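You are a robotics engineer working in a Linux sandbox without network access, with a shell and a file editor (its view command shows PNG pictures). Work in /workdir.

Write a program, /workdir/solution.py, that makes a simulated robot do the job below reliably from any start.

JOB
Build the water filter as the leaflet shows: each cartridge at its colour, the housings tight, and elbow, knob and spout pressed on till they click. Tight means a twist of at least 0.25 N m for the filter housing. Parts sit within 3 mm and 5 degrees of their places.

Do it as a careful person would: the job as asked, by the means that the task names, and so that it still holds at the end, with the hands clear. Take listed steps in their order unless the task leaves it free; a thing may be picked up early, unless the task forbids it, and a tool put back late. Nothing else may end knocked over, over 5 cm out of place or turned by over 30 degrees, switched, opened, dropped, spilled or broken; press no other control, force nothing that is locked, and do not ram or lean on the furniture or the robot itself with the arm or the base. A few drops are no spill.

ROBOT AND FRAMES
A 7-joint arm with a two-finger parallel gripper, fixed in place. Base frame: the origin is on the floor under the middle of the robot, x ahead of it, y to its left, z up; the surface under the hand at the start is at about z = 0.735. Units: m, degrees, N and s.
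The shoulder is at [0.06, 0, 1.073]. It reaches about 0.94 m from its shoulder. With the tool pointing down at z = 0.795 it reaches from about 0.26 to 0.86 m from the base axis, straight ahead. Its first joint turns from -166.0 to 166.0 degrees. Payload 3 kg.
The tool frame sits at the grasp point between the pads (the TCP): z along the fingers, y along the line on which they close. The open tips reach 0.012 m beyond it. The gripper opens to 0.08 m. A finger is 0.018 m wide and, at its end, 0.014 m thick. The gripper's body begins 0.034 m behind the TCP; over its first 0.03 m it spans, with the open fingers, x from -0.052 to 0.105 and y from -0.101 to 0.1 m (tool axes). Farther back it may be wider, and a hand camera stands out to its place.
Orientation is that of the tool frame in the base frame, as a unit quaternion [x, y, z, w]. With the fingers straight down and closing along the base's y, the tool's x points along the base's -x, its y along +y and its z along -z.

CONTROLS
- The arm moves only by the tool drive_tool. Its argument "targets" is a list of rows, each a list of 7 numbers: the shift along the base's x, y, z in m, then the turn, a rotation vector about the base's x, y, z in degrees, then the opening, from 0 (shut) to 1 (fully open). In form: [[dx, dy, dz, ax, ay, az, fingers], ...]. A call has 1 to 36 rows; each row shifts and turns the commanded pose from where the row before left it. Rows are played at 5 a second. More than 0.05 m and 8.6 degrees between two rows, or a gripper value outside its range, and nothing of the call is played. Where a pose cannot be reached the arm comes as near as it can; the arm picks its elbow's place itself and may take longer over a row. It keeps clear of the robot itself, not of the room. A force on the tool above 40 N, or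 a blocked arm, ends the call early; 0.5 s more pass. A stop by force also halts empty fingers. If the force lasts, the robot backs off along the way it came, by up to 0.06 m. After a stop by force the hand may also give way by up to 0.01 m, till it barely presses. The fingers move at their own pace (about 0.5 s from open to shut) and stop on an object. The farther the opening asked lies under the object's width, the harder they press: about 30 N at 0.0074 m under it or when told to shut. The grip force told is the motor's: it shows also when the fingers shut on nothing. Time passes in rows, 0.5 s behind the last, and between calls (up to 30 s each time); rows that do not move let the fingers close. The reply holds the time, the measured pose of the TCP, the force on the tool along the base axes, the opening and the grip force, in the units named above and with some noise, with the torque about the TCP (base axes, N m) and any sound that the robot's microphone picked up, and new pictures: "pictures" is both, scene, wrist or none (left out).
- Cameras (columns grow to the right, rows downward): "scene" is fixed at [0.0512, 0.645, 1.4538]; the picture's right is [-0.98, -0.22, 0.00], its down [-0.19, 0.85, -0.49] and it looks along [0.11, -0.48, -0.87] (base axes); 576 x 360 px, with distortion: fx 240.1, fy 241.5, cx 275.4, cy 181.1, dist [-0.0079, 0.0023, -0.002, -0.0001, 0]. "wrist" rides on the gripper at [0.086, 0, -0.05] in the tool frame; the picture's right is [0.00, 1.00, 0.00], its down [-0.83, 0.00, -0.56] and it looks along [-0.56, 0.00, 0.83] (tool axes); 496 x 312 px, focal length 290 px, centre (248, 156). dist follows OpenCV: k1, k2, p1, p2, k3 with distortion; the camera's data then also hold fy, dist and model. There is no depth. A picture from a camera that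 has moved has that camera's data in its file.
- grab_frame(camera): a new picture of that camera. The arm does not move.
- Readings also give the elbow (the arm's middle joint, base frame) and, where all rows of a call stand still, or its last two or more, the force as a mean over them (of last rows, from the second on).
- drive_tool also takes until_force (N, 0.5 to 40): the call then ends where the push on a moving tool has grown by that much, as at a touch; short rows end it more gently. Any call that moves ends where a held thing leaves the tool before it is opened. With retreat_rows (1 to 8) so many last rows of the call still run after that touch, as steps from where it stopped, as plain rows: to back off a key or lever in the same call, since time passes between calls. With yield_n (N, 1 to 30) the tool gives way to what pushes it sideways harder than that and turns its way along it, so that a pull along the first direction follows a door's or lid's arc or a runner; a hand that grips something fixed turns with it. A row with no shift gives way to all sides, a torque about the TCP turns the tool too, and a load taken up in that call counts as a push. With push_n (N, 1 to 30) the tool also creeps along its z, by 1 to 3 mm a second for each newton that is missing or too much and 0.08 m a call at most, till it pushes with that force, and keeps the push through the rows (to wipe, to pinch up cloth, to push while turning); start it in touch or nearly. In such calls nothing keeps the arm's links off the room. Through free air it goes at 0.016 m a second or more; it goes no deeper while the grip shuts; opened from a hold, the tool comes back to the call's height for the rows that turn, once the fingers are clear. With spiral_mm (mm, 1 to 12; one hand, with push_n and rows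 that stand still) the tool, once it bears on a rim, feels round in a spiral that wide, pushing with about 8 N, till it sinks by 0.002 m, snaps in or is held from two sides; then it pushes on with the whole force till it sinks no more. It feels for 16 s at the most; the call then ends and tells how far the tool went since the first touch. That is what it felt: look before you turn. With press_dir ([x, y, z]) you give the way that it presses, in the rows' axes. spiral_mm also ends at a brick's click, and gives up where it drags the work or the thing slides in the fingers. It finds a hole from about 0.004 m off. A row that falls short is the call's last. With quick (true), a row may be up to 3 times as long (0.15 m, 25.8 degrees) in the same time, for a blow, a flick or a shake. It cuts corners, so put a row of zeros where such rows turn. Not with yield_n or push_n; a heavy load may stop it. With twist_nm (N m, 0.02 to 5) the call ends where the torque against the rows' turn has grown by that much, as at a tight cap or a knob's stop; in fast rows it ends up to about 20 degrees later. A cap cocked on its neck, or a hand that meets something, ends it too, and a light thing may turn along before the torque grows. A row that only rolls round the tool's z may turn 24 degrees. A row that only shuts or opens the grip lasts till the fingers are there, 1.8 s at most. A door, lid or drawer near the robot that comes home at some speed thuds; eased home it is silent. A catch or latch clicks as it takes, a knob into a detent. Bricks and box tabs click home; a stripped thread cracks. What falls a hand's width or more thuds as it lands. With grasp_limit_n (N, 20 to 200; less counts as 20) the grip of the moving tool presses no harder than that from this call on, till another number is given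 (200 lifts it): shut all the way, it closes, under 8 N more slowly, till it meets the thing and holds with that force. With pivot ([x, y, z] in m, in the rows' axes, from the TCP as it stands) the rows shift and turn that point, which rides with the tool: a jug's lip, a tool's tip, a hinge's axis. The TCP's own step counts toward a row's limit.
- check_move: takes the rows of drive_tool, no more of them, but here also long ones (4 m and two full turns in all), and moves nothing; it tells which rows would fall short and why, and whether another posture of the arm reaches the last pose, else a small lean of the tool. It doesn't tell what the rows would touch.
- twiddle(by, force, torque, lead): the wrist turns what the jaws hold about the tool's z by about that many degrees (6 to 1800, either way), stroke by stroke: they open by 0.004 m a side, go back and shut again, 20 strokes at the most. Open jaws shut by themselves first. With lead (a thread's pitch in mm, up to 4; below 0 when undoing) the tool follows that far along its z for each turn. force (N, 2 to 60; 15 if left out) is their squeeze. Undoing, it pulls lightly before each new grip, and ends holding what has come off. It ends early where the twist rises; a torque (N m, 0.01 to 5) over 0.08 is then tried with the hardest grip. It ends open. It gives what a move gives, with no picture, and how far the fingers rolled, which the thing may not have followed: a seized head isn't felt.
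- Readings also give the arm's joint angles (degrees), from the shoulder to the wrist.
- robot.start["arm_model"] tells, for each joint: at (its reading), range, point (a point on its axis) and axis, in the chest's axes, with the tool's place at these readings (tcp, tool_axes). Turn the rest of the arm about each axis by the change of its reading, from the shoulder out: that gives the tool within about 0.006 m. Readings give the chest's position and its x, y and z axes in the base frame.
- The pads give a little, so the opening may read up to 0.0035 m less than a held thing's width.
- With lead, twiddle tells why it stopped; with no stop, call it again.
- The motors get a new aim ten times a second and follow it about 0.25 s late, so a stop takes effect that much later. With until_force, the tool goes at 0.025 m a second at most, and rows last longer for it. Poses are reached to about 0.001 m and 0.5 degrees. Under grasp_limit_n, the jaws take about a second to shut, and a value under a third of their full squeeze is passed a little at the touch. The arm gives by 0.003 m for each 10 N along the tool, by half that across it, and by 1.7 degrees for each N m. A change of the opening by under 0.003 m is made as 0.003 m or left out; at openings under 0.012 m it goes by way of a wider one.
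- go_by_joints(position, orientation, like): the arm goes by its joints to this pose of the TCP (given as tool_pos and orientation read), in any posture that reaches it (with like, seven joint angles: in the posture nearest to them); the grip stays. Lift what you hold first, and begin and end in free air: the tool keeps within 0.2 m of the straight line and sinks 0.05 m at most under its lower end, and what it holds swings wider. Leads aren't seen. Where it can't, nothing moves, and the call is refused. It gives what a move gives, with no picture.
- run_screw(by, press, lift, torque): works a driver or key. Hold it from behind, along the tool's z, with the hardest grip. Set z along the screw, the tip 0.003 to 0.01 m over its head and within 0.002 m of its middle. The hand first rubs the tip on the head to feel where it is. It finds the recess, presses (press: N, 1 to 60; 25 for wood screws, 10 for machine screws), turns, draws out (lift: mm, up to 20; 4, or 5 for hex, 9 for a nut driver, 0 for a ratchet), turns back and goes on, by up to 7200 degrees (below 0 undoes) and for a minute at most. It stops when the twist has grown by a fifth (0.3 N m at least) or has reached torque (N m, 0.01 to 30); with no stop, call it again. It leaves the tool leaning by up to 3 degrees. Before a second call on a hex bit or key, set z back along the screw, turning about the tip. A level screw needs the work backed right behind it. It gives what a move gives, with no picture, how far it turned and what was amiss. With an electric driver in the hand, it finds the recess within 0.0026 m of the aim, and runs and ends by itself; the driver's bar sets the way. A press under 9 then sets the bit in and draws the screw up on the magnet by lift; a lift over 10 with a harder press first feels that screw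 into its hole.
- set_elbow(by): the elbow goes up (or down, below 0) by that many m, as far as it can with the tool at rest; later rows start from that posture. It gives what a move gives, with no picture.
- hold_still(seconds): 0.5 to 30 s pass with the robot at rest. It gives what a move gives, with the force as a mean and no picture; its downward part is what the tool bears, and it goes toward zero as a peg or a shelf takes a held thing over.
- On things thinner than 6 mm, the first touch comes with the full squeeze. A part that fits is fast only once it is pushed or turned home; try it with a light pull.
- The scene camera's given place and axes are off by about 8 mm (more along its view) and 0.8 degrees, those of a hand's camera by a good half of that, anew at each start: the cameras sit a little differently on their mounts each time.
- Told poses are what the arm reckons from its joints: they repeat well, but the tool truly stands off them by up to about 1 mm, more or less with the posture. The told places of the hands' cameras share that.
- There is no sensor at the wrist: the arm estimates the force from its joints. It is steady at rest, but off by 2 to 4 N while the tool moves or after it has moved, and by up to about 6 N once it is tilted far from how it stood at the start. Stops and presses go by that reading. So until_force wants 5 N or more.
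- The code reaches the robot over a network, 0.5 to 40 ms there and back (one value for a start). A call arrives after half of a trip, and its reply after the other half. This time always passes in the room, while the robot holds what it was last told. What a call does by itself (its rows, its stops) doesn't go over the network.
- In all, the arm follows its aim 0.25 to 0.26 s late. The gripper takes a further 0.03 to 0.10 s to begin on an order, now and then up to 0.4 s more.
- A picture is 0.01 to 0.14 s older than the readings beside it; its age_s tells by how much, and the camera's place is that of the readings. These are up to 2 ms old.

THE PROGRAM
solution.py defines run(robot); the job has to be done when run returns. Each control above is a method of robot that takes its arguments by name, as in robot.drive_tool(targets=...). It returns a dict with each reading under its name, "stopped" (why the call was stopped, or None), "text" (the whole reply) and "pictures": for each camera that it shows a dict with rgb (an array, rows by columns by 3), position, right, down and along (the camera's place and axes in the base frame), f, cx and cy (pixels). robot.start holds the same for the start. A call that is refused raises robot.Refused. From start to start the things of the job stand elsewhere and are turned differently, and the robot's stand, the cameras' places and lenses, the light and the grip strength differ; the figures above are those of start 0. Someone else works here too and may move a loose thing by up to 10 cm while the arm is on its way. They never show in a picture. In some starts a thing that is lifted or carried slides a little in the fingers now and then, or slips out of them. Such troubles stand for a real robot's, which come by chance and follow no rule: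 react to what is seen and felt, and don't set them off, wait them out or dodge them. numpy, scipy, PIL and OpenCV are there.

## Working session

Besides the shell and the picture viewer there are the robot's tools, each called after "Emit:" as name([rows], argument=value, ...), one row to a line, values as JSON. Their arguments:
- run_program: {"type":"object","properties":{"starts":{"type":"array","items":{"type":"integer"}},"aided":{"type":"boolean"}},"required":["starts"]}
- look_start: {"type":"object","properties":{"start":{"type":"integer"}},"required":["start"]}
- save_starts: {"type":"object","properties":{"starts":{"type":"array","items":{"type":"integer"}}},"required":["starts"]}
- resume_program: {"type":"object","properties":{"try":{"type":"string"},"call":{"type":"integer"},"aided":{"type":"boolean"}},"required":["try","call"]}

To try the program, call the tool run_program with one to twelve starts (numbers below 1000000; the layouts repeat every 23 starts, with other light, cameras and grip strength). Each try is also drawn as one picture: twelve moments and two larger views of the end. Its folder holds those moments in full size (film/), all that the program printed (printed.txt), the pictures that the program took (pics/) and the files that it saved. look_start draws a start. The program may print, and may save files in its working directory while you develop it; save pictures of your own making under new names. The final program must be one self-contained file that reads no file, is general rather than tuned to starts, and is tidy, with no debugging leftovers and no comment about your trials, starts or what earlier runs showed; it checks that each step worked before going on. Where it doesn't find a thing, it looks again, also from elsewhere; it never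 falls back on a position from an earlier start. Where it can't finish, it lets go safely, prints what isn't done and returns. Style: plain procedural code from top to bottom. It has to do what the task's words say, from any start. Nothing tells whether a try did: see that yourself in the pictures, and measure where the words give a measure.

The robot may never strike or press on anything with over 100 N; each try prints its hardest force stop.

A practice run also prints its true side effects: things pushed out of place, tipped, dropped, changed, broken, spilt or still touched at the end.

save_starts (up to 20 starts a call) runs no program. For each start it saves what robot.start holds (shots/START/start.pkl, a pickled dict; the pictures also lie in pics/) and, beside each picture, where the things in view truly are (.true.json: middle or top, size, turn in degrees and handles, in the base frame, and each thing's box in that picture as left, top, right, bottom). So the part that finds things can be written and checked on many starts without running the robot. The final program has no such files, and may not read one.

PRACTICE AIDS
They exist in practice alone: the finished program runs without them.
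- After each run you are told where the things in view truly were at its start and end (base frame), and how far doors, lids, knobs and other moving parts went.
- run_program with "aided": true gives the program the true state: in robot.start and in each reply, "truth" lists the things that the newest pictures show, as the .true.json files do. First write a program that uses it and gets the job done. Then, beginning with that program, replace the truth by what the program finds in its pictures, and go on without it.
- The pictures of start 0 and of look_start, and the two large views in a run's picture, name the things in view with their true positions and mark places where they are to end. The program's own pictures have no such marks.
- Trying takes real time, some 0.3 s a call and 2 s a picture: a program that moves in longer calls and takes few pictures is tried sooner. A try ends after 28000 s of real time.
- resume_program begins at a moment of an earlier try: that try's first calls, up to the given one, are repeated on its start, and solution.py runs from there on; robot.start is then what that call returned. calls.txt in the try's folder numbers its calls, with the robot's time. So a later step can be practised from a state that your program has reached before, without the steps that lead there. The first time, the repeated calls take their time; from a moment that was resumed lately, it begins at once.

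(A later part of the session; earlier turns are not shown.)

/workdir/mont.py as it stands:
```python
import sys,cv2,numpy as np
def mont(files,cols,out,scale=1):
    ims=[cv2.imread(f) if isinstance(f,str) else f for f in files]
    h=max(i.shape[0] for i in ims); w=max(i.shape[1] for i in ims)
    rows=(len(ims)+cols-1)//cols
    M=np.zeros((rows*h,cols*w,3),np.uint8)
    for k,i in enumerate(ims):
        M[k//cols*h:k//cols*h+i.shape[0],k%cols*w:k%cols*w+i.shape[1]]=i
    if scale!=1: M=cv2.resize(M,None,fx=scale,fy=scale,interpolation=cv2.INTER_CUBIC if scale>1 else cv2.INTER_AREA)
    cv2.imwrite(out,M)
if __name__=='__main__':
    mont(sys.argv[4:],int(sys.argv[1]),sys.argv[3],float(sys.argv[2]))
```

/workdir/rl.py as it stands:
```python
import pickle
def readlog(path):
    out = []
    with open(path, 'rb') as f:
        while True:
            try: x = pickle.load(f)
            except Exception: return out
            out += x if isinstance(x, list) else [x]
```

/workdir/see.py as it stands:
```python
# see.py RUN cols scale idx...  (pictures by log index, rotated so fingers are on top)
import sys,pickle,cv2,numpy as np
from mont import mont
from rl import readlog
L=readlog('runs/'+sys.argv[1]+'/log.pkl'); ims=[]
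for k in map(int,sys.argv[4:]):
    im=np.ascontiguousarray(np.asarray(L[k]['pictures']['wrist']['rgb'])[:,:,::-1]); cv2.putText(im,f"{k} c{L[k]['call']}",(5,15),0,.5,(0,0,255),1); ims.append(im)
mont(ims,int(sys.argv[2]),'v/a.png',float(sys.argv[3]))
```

```bash
cd /workdir && for s in 18 5 20 3 12; do echo "=== $s"; awk '/knob/{f=1} /GIVEN UP \[\(.knob/{print; exit} f' runs/034_start$s/out.txt | grep -v -E 'still_there|lower|base_seen|stub' | cut -c1-190 | head -48; done
```

```text
=== 18
   find_again knob 60 [0.44, 0.6] moved [0.83 2.24 0.17]
   hole 0.0 -0.29 [-0. -0.  1.]
[984 p338] ('knob', 157, -27) at [631. 249. 757.] up1.00 err [-0.44  0.16  0.74] yaw 45.0 tilt 0/0 w26 cost 2.6 tilt 25 h 16 yaw 0 direct
   gripped 26.0 38.8
   [call 994 drive_tool stopped: FORCED in row 18: the held thing left the tool; the commanded pose is now the measured one] [0.6323, 0.3995, 0.9455] [18.0, 32.2, 19.0, 95.1, -7.7, 49.1, 13.
!! line_up: not got there knob 994
!! insert failed knob 994
!! dropped knob 994
   find_again base 60 [0.07, 0.33] moved [-0.29 -0.17 -0.  ]
   find_again knob 60 [0.01, 0.01] moved [ 25.21 -46.11   0.07]
   find_again knob 220 [0.59, 0.02] moved [-120.99   17.16  -30.67]
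   hole 0.0 -0.07 [ 1.   -0.06  0.  ]
   find_again knob 60 [0.44, 0.53] moved [0.37 0.13 0.16]
   hole 0.29 -0.11 [ 1.   -0.06  0.  ]
[1021 p351] ('knob', 157, -27) at [514. 419. 761.] up0.00 err [ 0.37 -0.43  0.53] yaw 85.2 tilt 90/86 ROUGH w26 cost 4.3 tilt -75 h 10 yaw 0 stop [604.   8. 748.] up 0.00
   gripped 18.5 39.1
   [call 1030 drive_tool stopped: FORCED in row 8: the held thing left the tool; the commanded pose is now the measured one] [0.5701, 0.3211, 0.8327] [19.9, 36.3, 14.5, 102.2, -13.7, 57.7, -
!! dropped knob 1030
   find_again base 60 [0.32, 0.32] moved [ 0.17 -0.15 -0.  ]
   find_again knob 60 [0.48, 0.0] moved [-17.49  59.23   3.87]
   hole -0.0 0.54 [-0.55 -0.84 -0.  ]
   find_again knob 60 [0.53, 0.68] moved [0.04 0.17 0.07]
   hole 0.35 -0.06 [0.55 0.84 0.  ]
[1050 p361] ('knob', 157, -27) at [553. 380. 760.] up0.00 err [ 0.68 -0.31  0.44] yaw 90.8 tilt 90/90 ROUGH w30 cost 5.5 tilt -90 h 9 yaw -0 stop [599.   0. 748.] up 0.00
   gripped 26.3 39.6
   measure_grip [0.1  0.31] gain 0.22 [-0.01 -0.01  0.03] [ 0.   -0.01 -0.  ] ERR [11.3 -1.8  4.7] tilt 90/86
   find_again knob 60 [0.55, 0.03] moved [-13.79   8.09  -4.49]
   hole -0.15 0.13 [-0.99  0.14 -0.  ]
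[1072 p367] ('knob', 157, -27) at [597.   7. 749.] up0.00 err [-0.65 -0.52  0.72] yaw -99.9 tilt 90/89 ROUGH w18 cost 3.3 tilt -75 h 8 yaw 0 stop [582.  38. 748.] up 0.00
   gripped 18.5 39.1
   measure_grip [0.35 0.  ] gain 0.02 [-0.2   0.04 -0.58] [-0.03 -0.02  0.01] ERR [-0.1 -1.6  0.3] tilt 90/90
   find_again knob 60 [0.5, 0.64] moved [ 0.21  1.49 -0.17]
   hole 0.0 -0.22 [-0.14 -0.99  0.  ]
[1094 p373] ('knob', 157, -27) at [580.  30. 749.] up0.00 err [ 0.39 -0.42  0.76] yaw -41.8 tilt 90/89 ROUGH w18 cost 2.7 tilt -69 h 8 yaw 6 stop [582.  38. 748.] up 0.00
   gripped 18.6 33.7
   measure_grip [0.4 0. ] gain 0.01 [-0.    0.03 -0.03] [-0.02  0.    0.01] ERR [-0.1 -1.4  0.7] tilt 90/90
   find_again knob 60 [0.5, 0.65] moved [0.19 1.79 0.04]
   hole 0.0 -0.22 [-0.18 -0.98  0.  ]
[1116 p379] ('knob', 157, -27) at [581.  30. 749.] up0.00 err [0.34 0.09 0.63] yaw -60.7 tilt 90/89 ROUGH w16 cost 2.4 tilt 64 h 8 yaw -221 stop [582.  38. 748.] up 0.00
   gripped 18.5 38.5
   measure_grip [0.   0.55] gain 0.01 [0. 0. 0.] [0. 0. 0.] ERR [-0.5 -0.8 -0.2] tilt 90/91
   find_again knob 60 [0.49, 0.64] moved [0.97 1.74 0.12]
   hole 0.0 -0.25 [-0.17 -0.99  0.  ]
[1138 p385] ('knob', 157, -27) at [581.  30. 749.] up0.00 err [ 0.36 -0.11  0.53] yaw -30.0 tilt 90/89 ROUGH w16 cost 2.4 tilt -20 h 8 yaw 54 stop [582.  38. 748.] up 0.00
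   gripped 18.5 39.1
   measure_grip [0. 0.] gain -0.0 [0. 0. 0.] [0. 0. 0.] ERR [-0.4 -0.8  0.2] tilt 90/90
   find_again knob 60 [0.53, 0.67] moved [0.03 1.3  0.15]
   hole 0.0 -0.21 [-0.19 -0.98  0.  ]
=== 5
   find_again knob 60 [0.4, 0.57] moved [0.34 0.63 0.18]
   hole 0.0 -0.29 [-0.  0.  1.]
[1057 p349] ('knob', 157, -27) at [683. 215. 757.] up1.00 err [-0.34 -0.82  1.29] yaw -155.9 tilt 0/0 w26 cost 1.9 tilt 10 h 16 yaw 0 direct
   gripped 25.8 28.9
   [call 1066 drive_tool stopped: FORCED in row 11: the held thing left the tool; the commanded pose is now the measured one] [0.7403, 0.2892, 0.8821] [36.3, 54.9, -24.2, 64.5, 26.8, 73.3, 3
!! line_up: not got there knob 1066
!! insert failed knob 1066
!! dropped knob 1066
   find_again base 60 [0.05, 0.33] moved [0.05 0.17 0.  ]
   find_again knob 60 [0.24, 0.01] moved [-13.76 -36.08 -33.65]
   find_again knob 220 [0.43, 0.01] moved [-14.89 -36.55 -33.73]
   hole 0.0 0.9 [ 0. -0.  1.]
   find_again knob 60 [0.2, 0.23] moved [ 0.83 -0.02  0.7 ]
   find_again knob 700 [0.43, 0.63] moved [ 0.45 -0.15  0.93]
   hole 1.8 0.0 [ 0.  0. -1.]
   find_again knob 60 [0.19, 0.51] moved [-0.2   0.53  0.82]
   hole 0.9 0.0 [ 0.  0. -1.]
[1116 p374] ('knob', 157, -27) at [726. 253. 757.] up-1.00 err [ 0.66 -1.01  0.54] yaw 178.5 tilt 180/180 ROUGH w28 cost 5.5 tilt -180 h -0 yaw -225 stop [589.  22. 751.] up -1.00
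   gripped 24.4 28.9
   [call 1125 drive_tool stopped: FORCED in row 10: the held thing left the tool; the commanded pose is now the measured one] [0.662, 0.1146, 0.7972] [43.3, 41.6, -33.1, 110.6, 36.0, 38.4, -
!! dropped knob 1125
   find_again base 60 [0.28, 0.29] moved [-0.01  0.06  0.  ]
   find_again knob 60 [0.19, 0.02] moved [11.81 12.58 13.07]
   find_again knob 220 [0.45, 0.02] moved [11.17 12.3  12.31]
   hole 0.0 0.9 [0. 0. 1.]
   find_again knob 60 [0.21, 0.34] moved [0.46 0.33 1.18]
   hole 0.9 0.0 [-0. -0. -1.]
[1151 p387] ('knob', 157, -27) at [674. 127. 756.] up-1.00 err [ 0.62 -0.76 -0.01] yaw -154.4 tilt 180/180 ROUGH w26 cost 4.4 tilt -165 h -0 yaw -207 stop [589.  22. 751.] up -1.00
   gripped 25.8 27.7
   measure_grip [1. 1.] gain 0.41 [-0.51 -0.04 -1.21] [ 0.01 -0.08 -0.  ] ERR [ 1.1 -0.   0.2] tilt 180/180
   find_again knob 60 [0.18, 0.64] moved [-0.52 -0.29  0.24]
   hole 0.9 0.0 [ 0.  0. -1.]
[1173 p393] ('knob', 157, -27) at [588.  21. 745.] up-1.00 err [ 0.61 -0.54  1.16] yaw -154.1 tilt 180/180 ROUGH w26 cost 4.3 tilt -165 h -0 yaw -207 stop [589.  22. 751.] up -1.00
   gripped 25.2 29.1
   measure_grip [1. 1.] gain 0.07 [-0.57 -0.06 -0.29] [ 0.01 -0.   -0.  ] ERR [ 0.4 -0.5  0.4] tilt 180/180
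   find_again knob 60 [0.19, 0.61] moved [-0.8  -1.76  0.12]
   hole 0.9 0.0 [ 0.  0. -1.]
[1195 p399] ('knob', 157, -27) at [589.  20. 745.] up-1.00 err [-0.35 -0.78  1.2 ] yaw -155.0 tilt 180/180 ROUGH w26 cost 4.3 tilt -165 h -0 yaw -207 stop [589.  22. 751.] up -1.00
   gripped 25.6 28.9
   measure_grip [1.   0.94] gain 0.04 [-0.32 -0.03 -0.28] [ 0.02 -0.11  0.  ] ERR [ 0.1 -0.2  0.6] tilt 180/179
   find_again knob 60 [0.17, 0.64] moved [-0.41 -0.37  0.2 ]
   hole 0.9 0.0 [ 0.    0.01 -1.  ]
[1217 p405] ('knob', 157, -27) at [589.  22. 745.] up-1.00 err [ 0.02 -0.47  1.3 ] yaw -155.1 tilt 180/180 ROUGH w26 cost 4.3 tilt -165 h -0 yaw -207 stop [589.  22. 751.] up -1.00
   gripped 25.4 28.9
   measure_grip [1. 1.] gain 0.01 [-0.44 -0.06  0.08] [0.02 0.07 0.  ] ERR [ 0.  -0.5  0.5] tilt 180/179
   find_again knob 60 [0.23, 0.64] moved [-0.54 -0.38 -0.04]
   hole 0.9 0.0 [ 0.    0.01 -1.  ]
[1239 p411] ('knob', 157, -27) at [588.  22. 745.] up-1.00  ROUGH w26 cost 4.3 tilt -165 h -0 yaw -207 stop [589.  22. 751.] up -1.00
=== 20
   find_again knob 60 [0.43, 0.6] moved [0.84 2.58 0.45]
   hole 0.0 -0.24 [-0.  0.  1.]
[1050 p342] ('knob', 157, -27) at [710. 158. 756.] up1.00 err [0.94 1.16 0.45] yaw 8.8 tilt 0/0 ROUGH w26 cost 6.4 tilt 30 h 18 yaw -247 stop [451. 144. 734.] up 1.00
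   gripped 26.3 27.6
   [call 1059 drive_tool stopped: FORCED in row 2: the held thing left the tool; the commanded pose is now the measured one] [0.6698, 0.1637, 0.8107] [1.7, 40.9, 20.9, 101.8, -49.8, 54.9, -4
!! dropped knob 1059
   find_again base 60 [0.35, 0.35] moved [ 0.01  0.02 -0.  ]
   find_again knob 60 [0.42, -0.0] moved [21.07 19.83  4.19]
   hole -0.09 0.37 [-0.32 -0.95 -0.  ]
[1073 p349] ('knob', 157, -27) at [692. 181. 761.] up0.00 err [ 0.4  -0.19  0.69] yaw 91.5 tilt 90/85 ROUGH w28 cost 4.1 tilt -75 h 11 yaw -0 stop [554.  28. 748.] up 0.00
   gripped 25.9 27.9
   [call 1082 drive_tool stopped: FORCED in row 14: the held thing left the tool; the commanded pose is now the measured one] [0.5831, 0.0454, 0.7984] [-6.0, 29.5, 11.6, 120.4, -12.5, 45.5, 
!! dropped knob 1082
   find_again base 60 [0.32, 0.32] moved [ 0.07 -0.13  0.  ]
   find_again knob 60 [0.44, 0.0] moved [47.02 -8.02  4.24]
   hole 0.12 -0.28 [-0.99  0.12  0.  ]
   find_again knob 60 [0.43, 0.47] moved [ 0.27 -0.1   0.27]
   hole 0.2 -0.14 [-1.   0.1  0. ]
[1102 p359] ('knob', 157, -27) at [628.  37. 749.] up0.00 err [0.47 0.71 1.01] yaw -90.1 tilt 90/85 ROUGH w18 cost 3.1 tilt 105 h 8 yaw -180 stop [562.  20. 748.] up 0.00
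   gripped 18.5 27.9
   [call 1110 drive_tool stopped: stopped in row 17: the held thing left the tool; the commanded pose is now the measured one] [0.5646, 0.0285, 0.8002] [-9.2, 27.0, 11.3, 124.7, -2.9, 43.3, 
!! dropped knob 1110
   find_again base 60 [0.33, 0.33] moved [-0.34  0.06  0.  ]
   find_again knob 60 [0.25, 0.0] moved [-38.1   17.87   0.87]
   find_again knob 220 [0.52, -0.0] moved [-37.68  16.75   0.2 ]
   hole 0.0 0.9 [-0. -0.  1.]
   find_again knob 60 [0.31, 0.39] moved [-1.53  1.15  1.09]
   hole 0.9 0.0 [ 0. -0. -1.]
[1136 p372] ('knob', 157, -27) at [524.  48. 744.] up-1.00 err [ 0.18  0.79 -0.21] yaw 91.5 tilt 180/180 ROUGH w26 cost 4.7 tilt -165 h -0 yaw -203 stop [563.  30. 751.] up -1.00
   gripped 26.3 28.2
   measure_grip [1. 1.] gain 0.55 [-0.65 -0.07 -1.28] [ 0.02 -0.1  -0.  ] ERR [ 0.7  0.4 -0.3] tilt 180/180
   find_again knob 60 [0.32, 0.64] moved [-0.18  0.21  0.28]
   hole 0.9 0.0 [ 0. -0. -1.]
[1158 p378] ('knob', 157, -27) at [563.  30. 745.] up-1.00 err [-0.14  0.93  0.84] yaw 91.7 tilt 180/180 ROUGH w26 cost 4.5 tilt -165 h -0 yaw -202 stop [563.  30. 751.] up -1.00
   gripped 26.3 27.9
   measure_grip [1. 1.] gain 0.02 [-0.29 -0.06 -0.1 ] [ 0.01 -0.01 -0.  ] ERR [ 0.2  0.  -0. ] tilt 180/180
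   find_again knob 60 [0.27, 0.63] moved [-0.04  0.03  0.16]
   hole 0.9 0.0 [ 0. -0. -1.]
[1180 p384] ('knob', 157, -27) at [563.  30. 745.] up-1.00 err [0.2  0.73 0.82] yaw 91.9 tilt 180/180 ROUGH w26 cost 4.5 tilt -165 h -0 yaw -202 stop [563.  30. 751.] up -1.00
   gripped 26.3 28.4
   measure_grip [1. 1.] gain 0.01 [-0.29 -0.06  0.03] [ 0.02 -0.    0.  ] ERR [ 0.3 -0.1  0.4] tilt 180/180
   find_again knob 60 [0.26, 0.64] moved [-0.26  0.03  0.1 ]
   hole 0.9 0.0 [ 0. -0. -1.]
[1202 p390] ('knob', 157, -27) at [563.  30. 745.] up-1.00 err [0.2  0.06 0.92] yaw 91.9 tilt 180/180 ROUGH w26 cost 4.5 tilt -165 h -0 yaw -202 stop [563.  30. 751.] up -1.00
   gripped 26.3 28.4
   measure_grip [1. 1.] gain 0.18 [-0.43 -0.06 -0.66] [ 0.02 -0.1   0.  ] ERR [ 0.2 -0.2  0.5] tilt 179/180
   find_again knob 60 [0.31, 0.62] moved [ 0.41 -0.22 -0.28]
   hole 0.9 0.0 [ 0. -0. -1.]
=== 3
   find_again knob 60 [0.4, 0.55] moved [ 1.77 -4.38  0.09]
   hole 0.0 -0.33 [-0.  0.  1.]
[794 p215] ('knob', 157, -27) at [ 589. -274.  757.] up1.00 err [-0.43 -0.01  0.98] yaw -6.4 tilt 0/0 w26 cost 1.8 tilt 25 h 16 yaw 0 direct
   gripped 26.4 27.4
   [call 803 drive_tool stopped: FORCED in row 8: the held thing left the tool; the commanded pose is now the measured one] [0.6676, -0.2741, 0.8777] [-26.6, 46.2, -2.2, 75.9, 15.6, 79.2, 28
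!! line_up: not got there knob 803
!! insert failed knob 803
!! dropped knob 803
   find_again base 60 [0.03, 0.3] moved [-0.12  0.03  0.  ]
   find_again knob 60 [0.22, 0.01] moved [-40.42 -19.48 -33.64]
   find_again knob 220 [0.43, 0.01] moved [-40.51 -19.67 -33.72]
   hole 0.0 0.9 [-0.  0.  1.]
   find_again knob 60 [0.18, 0.29] moved [-0.08  0.75  1.31]
   hole 0.9 0.0 [-0. -0. -1.]
[829 p228] ('knob', 157, -27) at [ 627. -293.  756.] up-1.00 err [-0.05  0.12  0.1 ] yaw 173.4 tilt 180/180 ROUGH w26 cost 5.7 tilt 180 h -0 yaw -202 stop [ 395. -390.  751.] up -1.00
   gripped 26.4 25.7
   [call 838 drive_tool stopped: FORCED in row 3: the held thing left the tool; the commanded pose is now the measured one] [0.61, -0.3046, 0.8655] [-15.7, 30.3, -14.0, 109.3, 10.3, 42.0, -5
!! dropped knob 838
   find_again base 60 [0.03, 0.39] moved [ 0.24 -0.03  0.01]
   find_again knob 60 [0.18, 0.19] moved [ 1.59 -0.88  1.06]
   find_again knob 220 [0.44, 0.59] moved [ 2.02 -1.58  0.31]
   hole 0.0 0.9 [-0.  0.  1.]
   find_again knob 60 [0.13, 0.19] moved [-0.48  0.39  1.02]
   find_again knob 700 [0.36, 0.54] moved [-0.55 -0.24  0.7 ]
   hole 1.35 0.0 [ 0. -0. -1.]
   find_again knob 60 [0.16, 0.27] moved [-0.31  0.66  1.14]
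   find_again knob 900 [0.48, 0.68] moved [0.08 0.44 0.77]
   hole 1.8 0.0 [ 0. -0. -1.]
   find_again knob 60 [0.17, 0.55] moved [-0.26  0.26  0.78]
   hole 0.9 0.0 [ 0.  0. -1.]
[912 p265] ('knob', 157, -27) at [ 611. -306.  757.] up-1.00 err [0.31 0.3  1.06] yaw 178.0 tilt 180/180 ROUGH w26 cost 4.6 tilt -165 h -0 yaw -70 stop [ 395. -390.  751.] up -1.00
   gripped 26.4 27.1
   measure_grip [1.  0.9] gain 0.01 [-0.26 -0.   -0.34] [-0.   -0.25 -0.  ] ERR [-0.1 -0.1  0.2] tilt 180/180
   find_again knob 60 [0.32, 0.61] moved [-0.18  0.19 -0.16]
   hole 0.9 0.0 [ 0.  0. -1.]
[934 p271] ('knob', 157, -27) at [ 395. -390.  745.] up-1.00 err [ 0.62 -0.53  0.77] yaw 178.1 tilt 180/180 ROUGH w26 cost 4.4 tilt -165 h -0 yaw -70 stop [ 395. -390.  751.] up -1.00
   gripped 26.4 26.7
   measure_grip [1. 1.] gain 0.02 [-0.27 -0.   -0.35] [-0.   -0.26 -0.  ] ERR [ 0.8 -0.   0.6] tilt 180/180
   find_again knob 60 [0.22, 0.62] moved [-0.12  0.28 -0.12]
   hole 0.9 0.0 [ 0.    0.01 -1.  ]
[956 p277] ('knob', 157, -27) at [ 395. -390.  745.] up-1.00 err [0.53 0.11 0.94] yaw 178.1 tilt 180/180 ROUGH w26 cost 4.3 tilt -165 h -0 yaw -70 stop [ 395. -390.  751.] up -1.00
   gripped 26.4 27.5
   measure_grip [1.   0.95] gain 0.01 [-0.23  0.   -0.18] [-0.  -0.3 -0. ] ERR [ 0.1 -0.2  1.2] tilt 180/180
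   find_again knob 60 [0.23, 0.63] moved [-0.47  0.08 -0.22]
   hole 0.9 0.0 [-0.  0. -1.]
[978 p283] ('knob', 157, -27) at [ 395. -390.  745.] up-1.00 err [ 0.52 -0.59  0.94] yaw 178.0 tilt 180/180 ROUGH w26 cost 4.3 tilt -165 h -0 yaw -70 stop [ 395. -390.  751.] up -1.00
   gripped 26.4 27.0
   measure_grip [1. 1.] gain 0.03 [-0.29  0.   -0.4 ] [-0.   -0.26 -0.  ] ERR [-0.1  0.   1.2] tilt 180/180
=== 12
   find_again knob 60 [0.42, 0.56] moved [0.6  0.21 0.09]
   hole 0.0 -0.31 [-0.  0.  1.]
[799 p225] ('knob', 157, -27) at [666. 234. 757.] up1.00 err [ 0.47 -1.14  0.79] yaw -98.4 tilt 0/0 w26 cost 1.9 tilt 10 h 16 yaw 0 direct
   gripped 26.0 32.1
   [call 808 drive_tool stopped: FORCED in row 6: the held thing left the tool; the commanded pose is now the measured one] [0.6833, 0.2664, 0.9008] [8.5, 39.6, 17.8, 86.5, -9.7, 64.4, 22.3]
   [call 808 heard thud]
!! line_up: not got there knob 808
!! insert failed knob 808
!! dropped knob 808
   find_again base 60 [0.03, 0.3] moved [-0.11  0.25  0.  ]
   find_again knob 60 [0.42, 0.56] moved [-2.24 -4.45  0.12]
   hole 0.0 -0.3 [0. 0. 1.]
[822 p232] ('knob', 157, -27) at [681. 262. 757.] up1.00 err [-0.25 -1.11  0.62] yaw -85.0 tilt 0/0 w26 cost 2.1 tilt 10 h 16 yaw 0 direct
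   gripped 25.6 31.5
   [call 831 drive_tool stopped: FORCED in row 5: the held thing left the tool; the commanded pose is now the measured one] [0.7077, 0.3285, 0.8284] [16.4, 53.8, 12.7, 72.2, -3.2, 61.7, 49.1
!! line_up: not got there knob 831
!! insert failed knob 831
!! dropped knob 831
   find_again base 60 [0.03, 0.33] moved [0.03 0.04 0.  ]
   find_again knob 60 [0.16, 0.04] moved [ -8.43 -15.9   -0.05]
   find_again knob 220 [0.29, 0.05] moved [ -7.77 -13.7    4.02]
   hole -0.17 0.0 [ 0.62  0.79 -0.  ]
   find_again knob 60 [0.19, 0.21] moved [ 0.84  0.02 -0.04]
   find_again knob 700 [0.33, 0.32] moved [2.35 0.89 0.05]
   hole -0.87 0.0 [ 0.98  0.19 -0.  ]
   find_again knob 60 [0.18, 0.17] moved [-0.02 -1.29 -4.11]
   find_again knob 900 [0.28, 0.27] moved [ 1.42  1.36 -0.08]
   hole -0.49 0.03 [0.25 0.97 0.  ]
   find_again knob 60 [0.2, 0.22] moved [0.17 0.1  0.02]
   find_again knob 60 [0.14, 0.22] moved [-0.07 -0.19  0.08]
   find_again knob 220 [0.28, 0.28] moved [-0.21 -0.21  0.01]
   hole -0.01 -0.16 [-0.17 -0.99 -0.  ]
   find_again knob 60 [0.19, 0.22] moved [ 0.38  0.28 -0.05]
   find_again knob 700 [0.32, 0.3] moved [-1.17  0.66  0.14]
   hole 0.0 -0.84 [-0.97 -0.24  0.  ]
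   find_again knob 60 [0.18, 0.19] moved [0.65 0.95 0.1 ]
   find_again knob 900 [0.28, 0.28] moved [-0.32  0.48  0.07]
   hole 0.0 -0.55 [-0.96 -0.28  0.  ]
   find_again knob 60 [0.19, 0.18] moved [ 0.56 -1.3  -4.18]
   find_again knob 60 [0.2, 0.23] moved [1.1  0.71 0.06]
   find_again knob 220 [0.29, 0.23] moved [ 0.43 -1.65 -0.19]
   hole 0.0 -0.2 [-0.5  -0.87  0.  ]
   find_again knob 60 [0.18, 0.2] moved [0.91 0.6  0.02]
   find_again knob 700 [0.38, 0.28] moved [ 1.23 -0.18  0.2 ]
   hole -0.38 -0.24 [ 0.25 -0.97 -0.  ]
   find_again knob 60 [0.2, 0.21] moved [ 0.12 -0.29  0.03]
   find_again knob 900 [0.26, 0.27] moved [-0.58  1.05  0.02]
   find_again knob 60 [0.19, 0.22] moved [ 0.09 -0.11  0.06]
```

```bash
cd /workdir && cat > t12.py <<'EOF'
from rl import readlog
import sys,numpy as np
for run in sys.argv[2:]:
    L=readlog(f'runs/{run}/log.pkl'); last=None
    for k,l in enumerate(L):
        for t in l['truth']:
            if t['name']==sys.argv[1]:
                s=(tuple(np.round(np.array(t['centre'])*1000/3)),round(t['tilt']/3))
                if s!=last: print(run,k,l['call'],np.round(np.array(t['centre'])*1000),t['tilt'],t['yaw'])
                last=s
    print(run,'n',len(L))
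EOF
python3 t12.py 'tap knob' 034_start12 | tail -12; python3 t12.py spout 034_start{14,19,5,20,3,22,7,0,12} | grep -v -E ' (8[0-9][0-9])\.\] ' ; grep -n -A12 "GIVEN UP \[('knob" runs/034_start12/out.txt | cut -c1-200 | head -20
```

```text
034_start12 0 2 [666. 235. 756.] 0 98.0
034_start12 226 812 [681. 263. 756.] 0 85.0
034_start12 233 835 [700. 315. 795.] 29 108.0
034_start12 n 417
034_start14 627 1957 [854. 122. 756.] 93 78.0
034_start14 n 645
034_start19 266 985 [803. 257. 769.] 68 -87.0
034_start19 n 401
034_start5 568 1824 [771. 215. 756.] 93 -142.0
034_start5 580 1857 [796. 243. 756.] 93 -140.0
034_start5 n 595
034_start20 547 1787 [776. 164. 756.] 93 -158.0
034_start20 562 1826 [751. 153. 756.] 93 -180.0
034_start20 568 1844 [711. 152. 756.] 93 -177.0
034_start20 574 1862 [672. 146. 750.] 92 -101.0
034_start20 580 1880 [710. 136. 756.] 93 -177.0
034_start20 593 1914 [749. 131. 756.] 93 174.0
034_start20 599 1932 [723. 147. 756.] 93 -174.0
034_start20 605 1950 [682. 141. 750.] 92 -98.0
034_start20 608 1962 [700. 134. 755.] 92 -134.0
034_start20 614 1979 [700. 133. 755.] 92 -134.0
034_start20 620 1998 [707. 139. 756.] 93 -177.0
034_start20 626 2016 [669. 131. 750.] 93 -108.0
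034_start20 632 2034 [684. 136. 750.] 92 -99.0
034_start20 638 2053 [619. 134. 751.] 98 -142.0
034_start20 644 2072 [625. 131. 751.] 97 -133.0
034_start20 653 2101 [627. 138. 750.] 96 -122.0
034_start20 659 2119 [638. 135. 750.] 95 -117.0
034_start20 665 2137 [668. 137. 750.] 93 -105.0
034_start20 671 2155 [702. 126. 750.] 92 -95.0
034_start20 677 2173 [738. 116. 756.] 93 -172.0
034_start20 683 2191 [713. 126. 755.] 93 -136.0
034_start20 689 2210 [731. 121. 756.] 93 -136.0
034_start20 n 695
034_start3 n 512
034_start22 270 922 [714. 238. 756.] 93 -146.0
034_start22 285 960 [668. 188. 755.] 93 -135.0
034_start22 291 978 [630. 173. 750.] 94 -111.0
034_start22 297 997 [656. 180. 750.] 93 -98.0
034_start22 303 1014 [649. 175. 750.] 92 -107.0
034_start22 309 1032 [620. 177. 750.] 94 -115.0
034_start22 315 1050 [603. 165. 750.] 94 -137.0
034_start22 349 1150 [767. 401. 756.] 93 102.0
034_start22 n 373
034_start7 243 871 [756. 232. 756.] 93 109.0
034_start7 255 904 [731. 207. 756.] 93 145.0
034_start7 274 958 [943. 197. 757.] 103 -73.0
034_start7 n 304
034_start0 359 1026 [758. 291. 763.] 98 174.0
034_start0 371 1059 [692. 272. 756.] 93 173.0
034_start0 377 1077 [679. 249. 756.] 93 155.0
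034_start0 383 1095 [675. 246. 756.] 93 154.0
034_start0 398 1138 [678. 242. 756.] 93 153.0
034_start0 404 1156 [656. 239. 756.] 93 141.0
034_start0 410 1174 [671. 200. 756.] 93 131.0
034_start0 413 1186 [686. 164. 756.] 93 121.0
034_start0 419 1204 [671. 203. 756.] 93 124.0
034_start0 425 1222 [655. 240. 756.] 93 129.0
034_start0 431 1240 [657. 226. 756.] 93 129.0
034_start0 437 1258 [657. 217. 756.] 93 129.0
034_start0 452 1300 [672. 184. 756.] 93 118.0
034_start0 458 1318 [671. 171. 752.] 90 -98.0
034_start0 461 1330 [668. 176. 752.] 90 -100.0
034_start0 512 1472 [644. 196. 752.] 90 -110.0
034_start0 518 1491 [666. 154. 749.] 86 -135.0
034_start0 521 1503 [677. 157. 750.] 85 -135.0
034_start0 545 1571 [672. 152. 748.] 86 -135.0
034_start0 551 1589 [693. 117. 748.] 87 -135.0
034_start0 n 575
034_start12 372 1131 [729. 244. 756.] 93 -144.0
034_start12 384 1165 [759. 275. 756.] 93 -141.0
034_start12 393 1189 [731. 245. 756.] 93 -147.0
034_start12 399 1207 [758. 273. 756.] 93 -147.0
034_start12 408 1232 [794. 298. 756.] 93 -143.0
034_start12 n 417
330:!! GIVEN UP [('knob', 157, -27)] 1111
331-   find_again spout 60 [0.05, 0.36, 0.21] moved [-0.88  0.57  0.02]
332-[1118 p371] ('spout', 157, 24) at [836. 267. 847.] up0.99 err [ 0.29 -0.3   0.57] yaw -0.6 tilt 6/6 w10 cost 0.3 tilt -10 h 165 yaw 90 direct
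333-   still_there 0.66 0.24 [ 0.21  0.06 -0.  ]
334-   gripped 9.2 31.6
335-   [call 1127 drive_tool stopped: FORCED in row 3: the held thing left the tool; the commanded pose is now the measured one] [0.7781, 0.2742, 0.9702] [-17.7, 55.9, 56.8, 75.4, -41.8, 60.2, -16.3]
336-!! line_up: not got there spout 1127
337-!! insert failed spout 1127
338-!! dropped spout 1127
339-   find_again base 60 [0.04, 0.24] moved [-0.16 -0.14  0.  ]
340-   find_again spout 60 [0.06, 0.02, 0.03] moved [-24.32  -2.96 -80.49]
341-   find_again stand 130 [0.49, 0.62] moved [ 0.14 -0.36  0.  ]
342-   find_again spout 220 [0.21, 0.01, 0.02] moved [-87.13 -32.97 -78.99]
```

```bash
cd /workdir && python3 see.py 034_start12 3 1.0 233 234 238 372 375 377 && cp v/a.png v/b.png && grep -A60 "dropped spout" runs/034_start12/out.txt | grep -v -E 'lower|base' | cut -c1-170 | head -50
```

```text
!! dropped spout 1127
   find_again spout 60 [0.06, 0.02, 0.03] moved [-24.32  -2.96 -80.49]
   find_again stand 130 [0.49, 0.62] moved [ 0.14 -0.36  0.  ]
   find_again spout 220 [0.21, 0.01, 0.02] moved [-87.13 -32.97 -78.99]
   find_again spout 60 [0.21, 0.2, 0.02] moved [-0.92  1.79 -0.71]
[1157 p384] ('spout', 157, 24) at [712. 276. 752.] up-0.02 err [-3.39  4.08 -3.2 ] yaw -48.7 tilt 91/93 NO PLAN
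!! push spout 1157 [654.35 185.95 767.7 ] [689.71 221.3  767.7 ]
   find_again spout 60 [0.23, 0.12, 0.03] moved [-4.28 -7.11  3.97]
[1175 p390] ('spout', 157, 24) at [743. 304. 757.] up-0.07 err [-3.29  0.58  2.29] yaw -50.5 tilt 94/93 NO PLAN
   find_again spout 60 [0.24, 0.19, 0.02] moved [-0.5   0.67 -0.93]
[1181 p393] ('spout', 157, 24) at [742. 304. 756.] up-0.09 err [-3.95  1.14  0.62] yaw -33.5 tilt 95/93 NO PLAN
!! push spout 1181 [820.41 363.52 776.98] [795.41 320.22 776.98]
   find_again spout 60 [0.24, 0.11, 0.02] moved [ 2.33 12.1   3.12]
[1199 p399] ('spout', 157, 24) at [720. 273. 759.] up-0.02 err [-0.55 -0.62 -0.93] yaw 69.3 tilt 91/93 NO PLAN
!! push spout 1199 [654.01 191.24 769.99] [689.37 226.59 769.99]
   find_again spout 60 [0.21, 0.13, 0.01] moved [-5.75 -3.65 -2.58]
[1217 p405] ('spout', 157, 24) at [747. 302. 756.] up-0.05 err [-0.67  0.17  0.4 ] yaw -11.6 tilt 93/93 NO PLAN
   find_again spout 60 [0.21, 0.17, 0.02] moved [-1.91 -4.39 -3.72]
[1223 p408] ('spout', 157, 24) at [745. 298. 753.] up-0.02 err [-2.92 -4.32 -4.42] yaw 53.1 tilt 91/93 NO PLAN
!! push spout 1223 [664.47 226.39 765.14] [707.78 251.39 765.14]
   find_again spout 60 [0.21, 0.14, 0.02] moved [-6.8   4.75  4.26]
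[1242 p414] ('spout', 157, 24) at [782. 328. 757.] up-0.03 err [ 1.29  1.94 -0.97] yaw 58.0 tilt 91/93 NO PLAN
   find_again spout 60 [0.24, 0.17, 0.01] moved [-1.05 -1.59 -1.86]
[1248 p417] ('spout', 157, 24) at [781. 326. 755.] up-0.04 err [0.81 0.61 0.72] yaw -59.0 tilt 92/93 NO PLAN
!! GIVEN UP [('spout', 157, 24)] 1248
Not done: knob, spout
```

View /workdir/v/b.png

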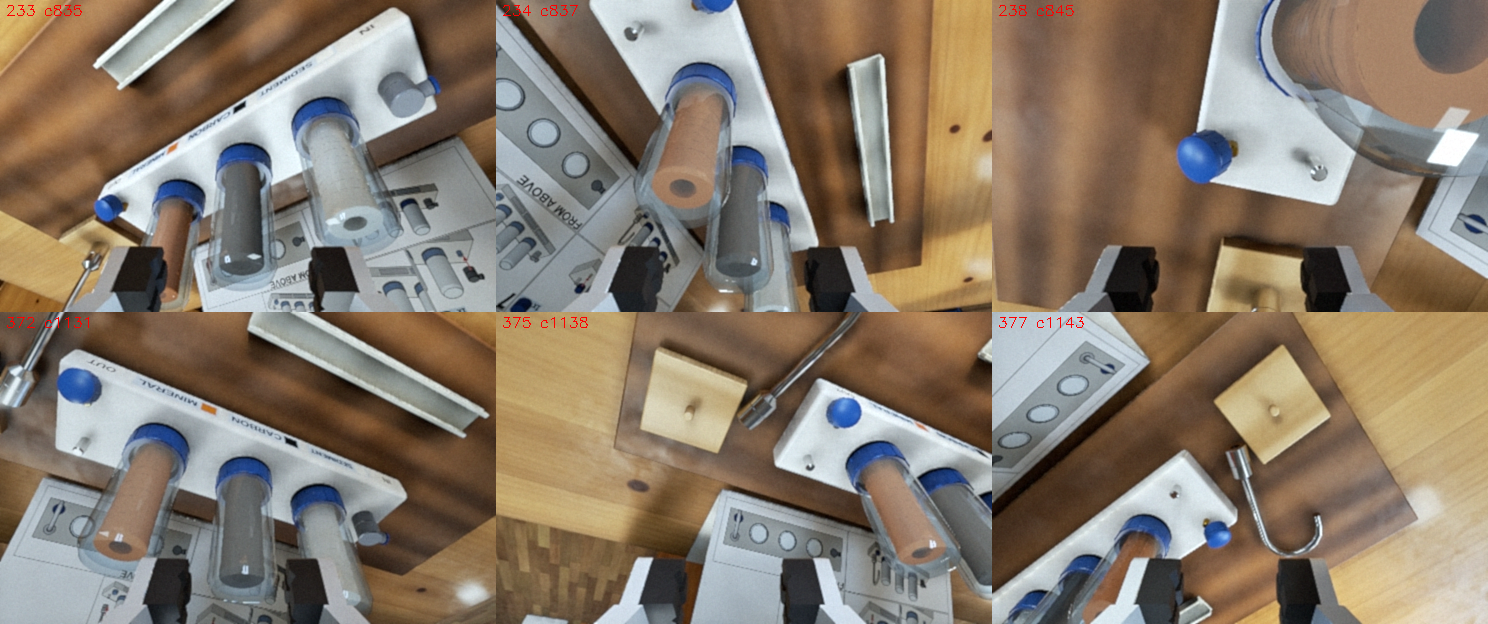

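```bash
cd /workdir && for s in 14 5; do echo "=== $s"; awk '/\(.elbow/{f=1} /GIVEN UP \[\(.elbow/{print; exit} f' runs/034_start$s/out.txt | grep -v -E 'still_there|lower|base_seen|stub|again base|line_up: not got|insert failed' | cut -c1-170 | head -64; done
```

```text
=== 14
[1144 p404] ('elbow', -157, 0) at [704. 169. 763.] up1.00 err [0.07 0.85 0.59] yaw -0.2 tilt 0/0 ROUGH w26 cost 3.4 tilt 15 h 21 yaw -195 stop [583.  26. 735.] up 1.00
   gripped 25.4 25.8
   [call 1153 drive_tool stopped: FORCED in row 2: the held thing left the tool; the commanded pose is now the measured one] [0.6719, 0.1196, 0.8003] [-15.2, 47.6, 31.7, 
!! dropped elbow 1153
   find_again elbow 60 [0.45, 0.01] moved [10.57 13.38  0.53]
[1167 p411] ('elbow', -157, 0) at [680. 132. 763.] up1.00 err [-0.27  0.69  0.53] yaw 0.4 tilt 0/0 ROUGH w26 cost 3.4 tilt 15 h 21 yaw -189 stop [583.  26. 735.] up 1.00
   gripped 25.4 26.4
   measure_grip [1. 1.] gain 0.02 [-0.19 -0.04 -0.19] [ 0.04 -0.14  0.01] ERR [0.3 0.5 0.8] tilt 0/1
   find_again elbow 60 [0.46, 0.6] moved [-0.23 -0.13 -0.1 ]
[1189 p417] ('elbow', -157, 0) at [584.  26. 751.] up1.00 err [-0.07  0.64  0.66] yaw 0.6 tilt 0/0 ROUGH w26 cost 3.4 tilt 15 h 21 yaw -190 stop [582.  26. 735.] up 1.00
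   gripped 25.4 26.3
   measure_grip [1. 1.] gain 0.01 [-0.39 -0.04 -0.06] [ 0.03 -0.4   0.01] ERR [-0.   0.5  1.2] tilt 1/1
   find_again elbow 60 [0.45, 0.6] moved [ 0.05 -0.38 -0.14]
[1211 p423] ('elbow', -157, 0) at [582.  26. 751.] up1.00 err [0.55 0.98 0.5 ] yaw 1.2 tilt 0/0 ROUGH w26 cost 3.4 tilt 15 h 21 yaw -189 stop [583.  26. 735.] up 1.00
   gripped 25.4 25.7
   measure_grip [1. 1.] gain 0.06 [-0.31 -0.05 -0.38] [ 0.02 -0.2   0.  ] ERR [-0.1  0.7  0.8] tilt 1/0
   find_again elbow 60 [0.45, 0.61] moved [-0.35 -0.43  0.07]
[1233 p429] ('elbow', -157, 0) at [583.  26. 751.] up1.00 err [ 0.03 -0.2   0.77] yaw 1.0 tilt 0/0 ROUGH w26 cost 3.4 tilt 15 h 21 yaw -189 stop [583.  26. 735.] up 1.00
   gripped 25.4 25.9
   measure_grip [1. 1.] gain 0.0 [-0.13 -0.02  0.11] [ 0.02 -0.2   0.01] ERR [0.5 0.8 1.1] tilt 0/0
   find_again elbow 60 [0.45, 0.6] moved [-0.07  0.04 -0.01]
[1255 p435] ('elbow', -157, 0) at [583.  25. 751.] up1.00 err [ 0.11 -0.02  0.52] yaw 1.0 tilt 0/0 ROUGH w26 cost 3.4 tilt 15 h 21 yaw -189 stop [583.  26. 735.] up 1.00
   gripped 25.1 26.3
   measure_grip [1. 1.] gain 0.07 [-0.24 -0.05 -0.41] [ 0.03 -0.11  0.  ] ERR [0.8 0.5 0.3] tilt 0/0
   find_again elbow 60 [0.45, 0.61] moved [-0.2  -0.25 -0.01]
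[1277 p441] ('elbow', -157, 0) at [583.  25. 751.] up1.00 err [0.21 0.25 0.55] yaw 0.7 tilt 0/0 ROUGH w26 cost 3.4 tilt 15 h 21 yaw -189 stop [583.  26. 735.] up 1.00
   gripped 25.4 26.2
   measure_grip [1. 1.] gain 0.06 [-0.06 -0.03 -0.44] [ 0.    0.08 -0.  ] ERR [0.1 0.2 0.2] tilt 1/0
   find_again elbow 60 [0.46, 0.62] moved [-0.   -0.03  0.03]
[1299 p447] ('elbow', -157, 0) at [583.  26. 751.] up1.00 err [0.01 0.39 0.58] yaw 0.8 tilt 0/0 ROUGH w26 cost 3.4 tilt 15 h 21 yaw -189 stop [583.  26. 735.] up 1.00
   gripped 25.1 26.1
   measure_grip [1. 1.] gain 0.03 [-0.2  -0.04 -0.25] [ 0.03 -0.13  0.01] ERR [-0.1  0.4  1.2] tilt 1/0
   find_again elbow 60 [0.46, 0.62] moved [ 0.05  0.13 -0.18]
[1321 p453] ('elbow', -157, 0) at [582.  26. 751.] up1.00 err [-0.22  0.47  0.61] yaw 0.8 tilt 0/0 ROUGH w26 cost 3.4 tilt 15 h 21 yaw -189 stop [583.  26. 735.] up 1.00
   gripped 25.1 26.0
   measure_grip [1. 1.] gain -0.0 [-0.01 -0.08  0.03] [ 0.05 -0.05  0.01] ERR [-0.1  1.1  0.9] tilt 1/0
   find_again elbow 60 [0.46, 0.61] moved [ 0.23 -0.19  0.01]
[1343 p459] ('elbow', -157, 0) at [582.  26. 751.] up1.00 err [0.9  0.57 0.69] yaw 0.5 tilt 0/0 ROUGH w26 cost 3.4 tilt 15 h 21 yaw -188 stop [583.  26. 735.] up 1.00
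   gripped 25.4 26.2
   measure_grip [1. 1.] gain -0.0 [-0.03 -0.06  0.06] [ 0.03 -0.07  0.01] ERR [0.8 0.5 0.3] tilt 1/0
   find_again elbow 60 [0.46, 0.62] moved [ 0.29 -0.14 -0.29]
[1365 p465] ('elbow', -157, 0) at [583.  25. 751.] up1.00 err [0.26 0.14 0.42] yaw 0.8 tilt 0/0 ROUGH w26 cost 3.4 tilt 15 h 21 yaw -189 stop [583.  26. 735.] up 1.00
   gripped 25.1 26.3
   measure_grip [1. 1.] gain -0.0 [ 0.   -0.07 -0.01] [ 0.02 -0.01  0.  ] ERR [0.7 0.4 0.2] tilt 0/0
   find_again elbow 60 [0.45, 0.6] moved [-0.28 -0.13  0.1 ]
[1387 p471] ('elbow', -157, 0) at [583.  26. 751.] up1.00 err [0.17 0.88 0.41] yaw 1.4 tilt 0/0 ROUGH w26 cost 3.4 tilt 15 h 21 yaw -188 stop [583.  26. 735.] up 1.00
   gripped 25.1 26.1
   measure_grip [1. 1.] gain 0.09 [-0.19  0.01 -0.41] [-0.02 -0.05 -0.01] ERR [0.1 1.  0.5] tilt 0/0
   find_again elbow 60 [0.45, 0.61] moved [-0.43 -0.2   0.3 ]
[1409 p477] ('elbow', -157, 0) at [583.  25. 751.] up1.00 err [0.1  0.01 0.56] yaw 1.4 tilt 0/0 ROUGH w26 cost 3.4 tilt 15 h 21 yaw -188 stop [583.  26. 735.] up 1.00
   gripped 25.4 25.9
   measure_grip [1. 1.] gain -0.0 [-0.07 -0.04  0.06] [ 0.01 -0.1   0.  ] ERR [0.7 0.9 0.7] tilt 0/0
   find_again elbow 60 [0.44, 0.6] moved [-0.31 -0.36  0.1 ]
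[1431 p483] ('elbow', -157, 0) at [582.  26. 751.] up1.00 err [0.42 0.59 0.79] yaw 1.3 tilt 1/0 ROUGH w26 cost 3.4 tilt 15 h 21 yaw -188 stop [583.  26. 735.] up 1.00
   gripped 25.4 25.5
   measure_grip [1. 1.] gain -0.0 [-0.03  0.02 -0.01] [-0.04 -0.02 -0.01] ERR [0.3 0.7 0.8] tilt 1/0
   find_again elbow 60 [0.45, 0.6] moved [-0.17 -0.31 -0.08]
[1453 p489] ('elbow', -157, 0) at [583.  25. 751.] up1.00 err [ 0.68 -0.15  0.72] yaw 1.1 tilt 1/0 ROUGH w26 cost 3.4 tilt 15 h 21 yaw -188 stop [583.  26. 735.] up 1.00
   gripped 25.1 26.0
   measure_grip [1. 1.] gain 0.0 [-0.05  0.04 -0.06] [-0.05 -0.02 -0.01] ERR [-0.2  0.1  1.1] tilt 1/0
   find_again elbow 60 [0.47, 0.6] moved [-0.1  -0.07 -0.01]
[1475 p495] ('elbow', -157, 0) at [583.  26. 751.] up1.00 err [0.63 0.52 0.65] yaw 1.2 tilt 1/0 ROUGH w26 cost 3.4 tilt 16 h 21 yaw -198 stop [583.  26. 735.] up 1.00
   gripped 25.4 26.4
   measure_grip [0.91 1.  ] gain 0.02 [-0.12  0.1  -0.19] [-0.04 -0.03 -0.  ] ERR [0.6 0.4 0.2] tilt 1/1
=== 5
[685 p193] ('elbow', -157, 0) at [660. 275. 761.] up0.05 err [ 0.87 -1.1   0.48] yaw -0.2 tilt 87/90 w31 cost 14.2 tilt 147 h 16 yaw -202 stop [579.  56. 748.] up 0.00
   [call 690 drive_tool stopped: stopped in row 1: the held thing left the tool; the commanded pose is now the measured one] [0.6585, 0.2753, 0.7667] [-9.1, 53.5, 37.2, 9
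   gripped 31.8 28.2
   [call 694 drive_tool stopped: FORCED in row 6: the held thing left the tool; the commanded pose is now the measured one] [0.6416, 0.2013, 0.8136] [-25.8, 48.1, 48.2, 1
!! dropped elbow 694
   find_again elbow 60 [0.46, 0.03] moved [-23.13   8.47  -2.01]
[708 p200] ('elbow', -157, 0) at [618. 210. 760.] up-0.04 err [ 0.31 -0.59  0.18] yaw 0.8 tilt 92/90 w38 cost 9.5 tilt 60 h 27 yaw 77 stop [582.  71. 735.] up 1.00
   gripped 36.8 29.3
   measure_grip [0.83 0.86] gain 0.07 [-0.53 -0.27 -0.37] [ 0.   -0.09 -0.01] ERR [ 0.1 -1.5  0.9] tilt 0/3
   find_again elbow 60 [0.42, 0.58] moved [-0.87  1.3  -0.79]
[732 p206] ('elbow', -157, 0) at [581.  73. 751.] up1.00 err [ 0.   -1.55  0.6 ] yaw 0.4 tilt 0/0 w26 cost 1.5 tilt 50 h 24 yaw -180 direct
   gripped 25.0 29.0
   [call 741 drive_tool stopped: FORCED in row 6: the held thing left the tool; the commanded pose is now the measured one] [0.6076, 0.1946, 0.8397] [1.3, 51.7, 32.4, 82.
!! dropped elbow 741
   find_again elbow 60 [0.1, 0.01] moved [18.73  7.43 -0.13]
   find_again elbow 220 [0.22, 0.03] moved [23.16  5.6   1.22]
   find_again elbow 60 [0.1, 0.01] moved [16.76  5.08 -0.14]
   find_again elbow 700 [0.21, 0.02] moved [15.63  2.84  4.14]
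   find_again elbow 60 [0.13, 0.03] moved [16.24  5.16 -1.47]
   find_again elbow 900 [0.15, 0.02] moved [15.62  4.41 -0.22]
   find_again elbow 60 [0.08, 0.01] moved [19.5   4.69  0.02]
   find_again elbow 60 [0.1, 0.02] moved [17.36  5.61  0.19]
   find_again elbow 220 [0.21, 0.03] moved [23.15  5.57  1.17]
   find_again elbow 60 [0.09, 0.02] moved [17.52  5.39 -0.1 ]
   find_again elbow 700 [0.22, 0.03] moved [15.59  3.49  2.89]
   find_again elbow 60 [0.12, 0.03] moved [15.44  4.67 -1.61]
   find_again elbow 900 [0.24, 0.02] moved [15.08  3.42  3.97]
   find_again elbow 60 [0.1, 0.01] moved [19.56  4.05  0.02]
   find_again elbow 60 [0.1, 0.01] moved [17.89  4.91  0.08]
   find_again elbow 220 [0.21, 0.03] moved [22.77  6.09  1.04]
   find_again elbow 60 [0.09, 0.01] moved [16.71  5.54 -0.2 ]
   find_again elbow 700 [0.21, 0.03] moved [15.89  2.57  3.3 ]
   find_again elbow 60 [0.13, 0.03] moved [15.58  4.08  1.66]
   find_again elbow 900 [0.25, 0.02] moved [15.52  4.    4.67]
   find_again elbow 60 [0.11, 0.01] moved [17.72  5.54  0.25]
   find_again elbow 60 [0.1, 0.01] moved [17.03  4.79 -0.14]
   find_again elbow 220 [0.2, 0.03] moved [16.77  9.61  2.7 ]
   find_again elbow 60 [0.13, 0.02] moved [11.64  8.16  7.22]
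   find_again elbow 700 [0.16, 0.02] moved [12.33  0.76 -0.02]
   find_again elbow 60 [0.12, 0.03] moved [18.7   4.04  0.3 ]
   find_again elbow 900 [0.21, 0.03] moved [14.73  3.52  3.99]
   find_again elbow 60 [0.11, 0.01] moved [15.75  2.09  0.09]
!! GIVEN UP [('elbow', -157, 0)] 1029
```

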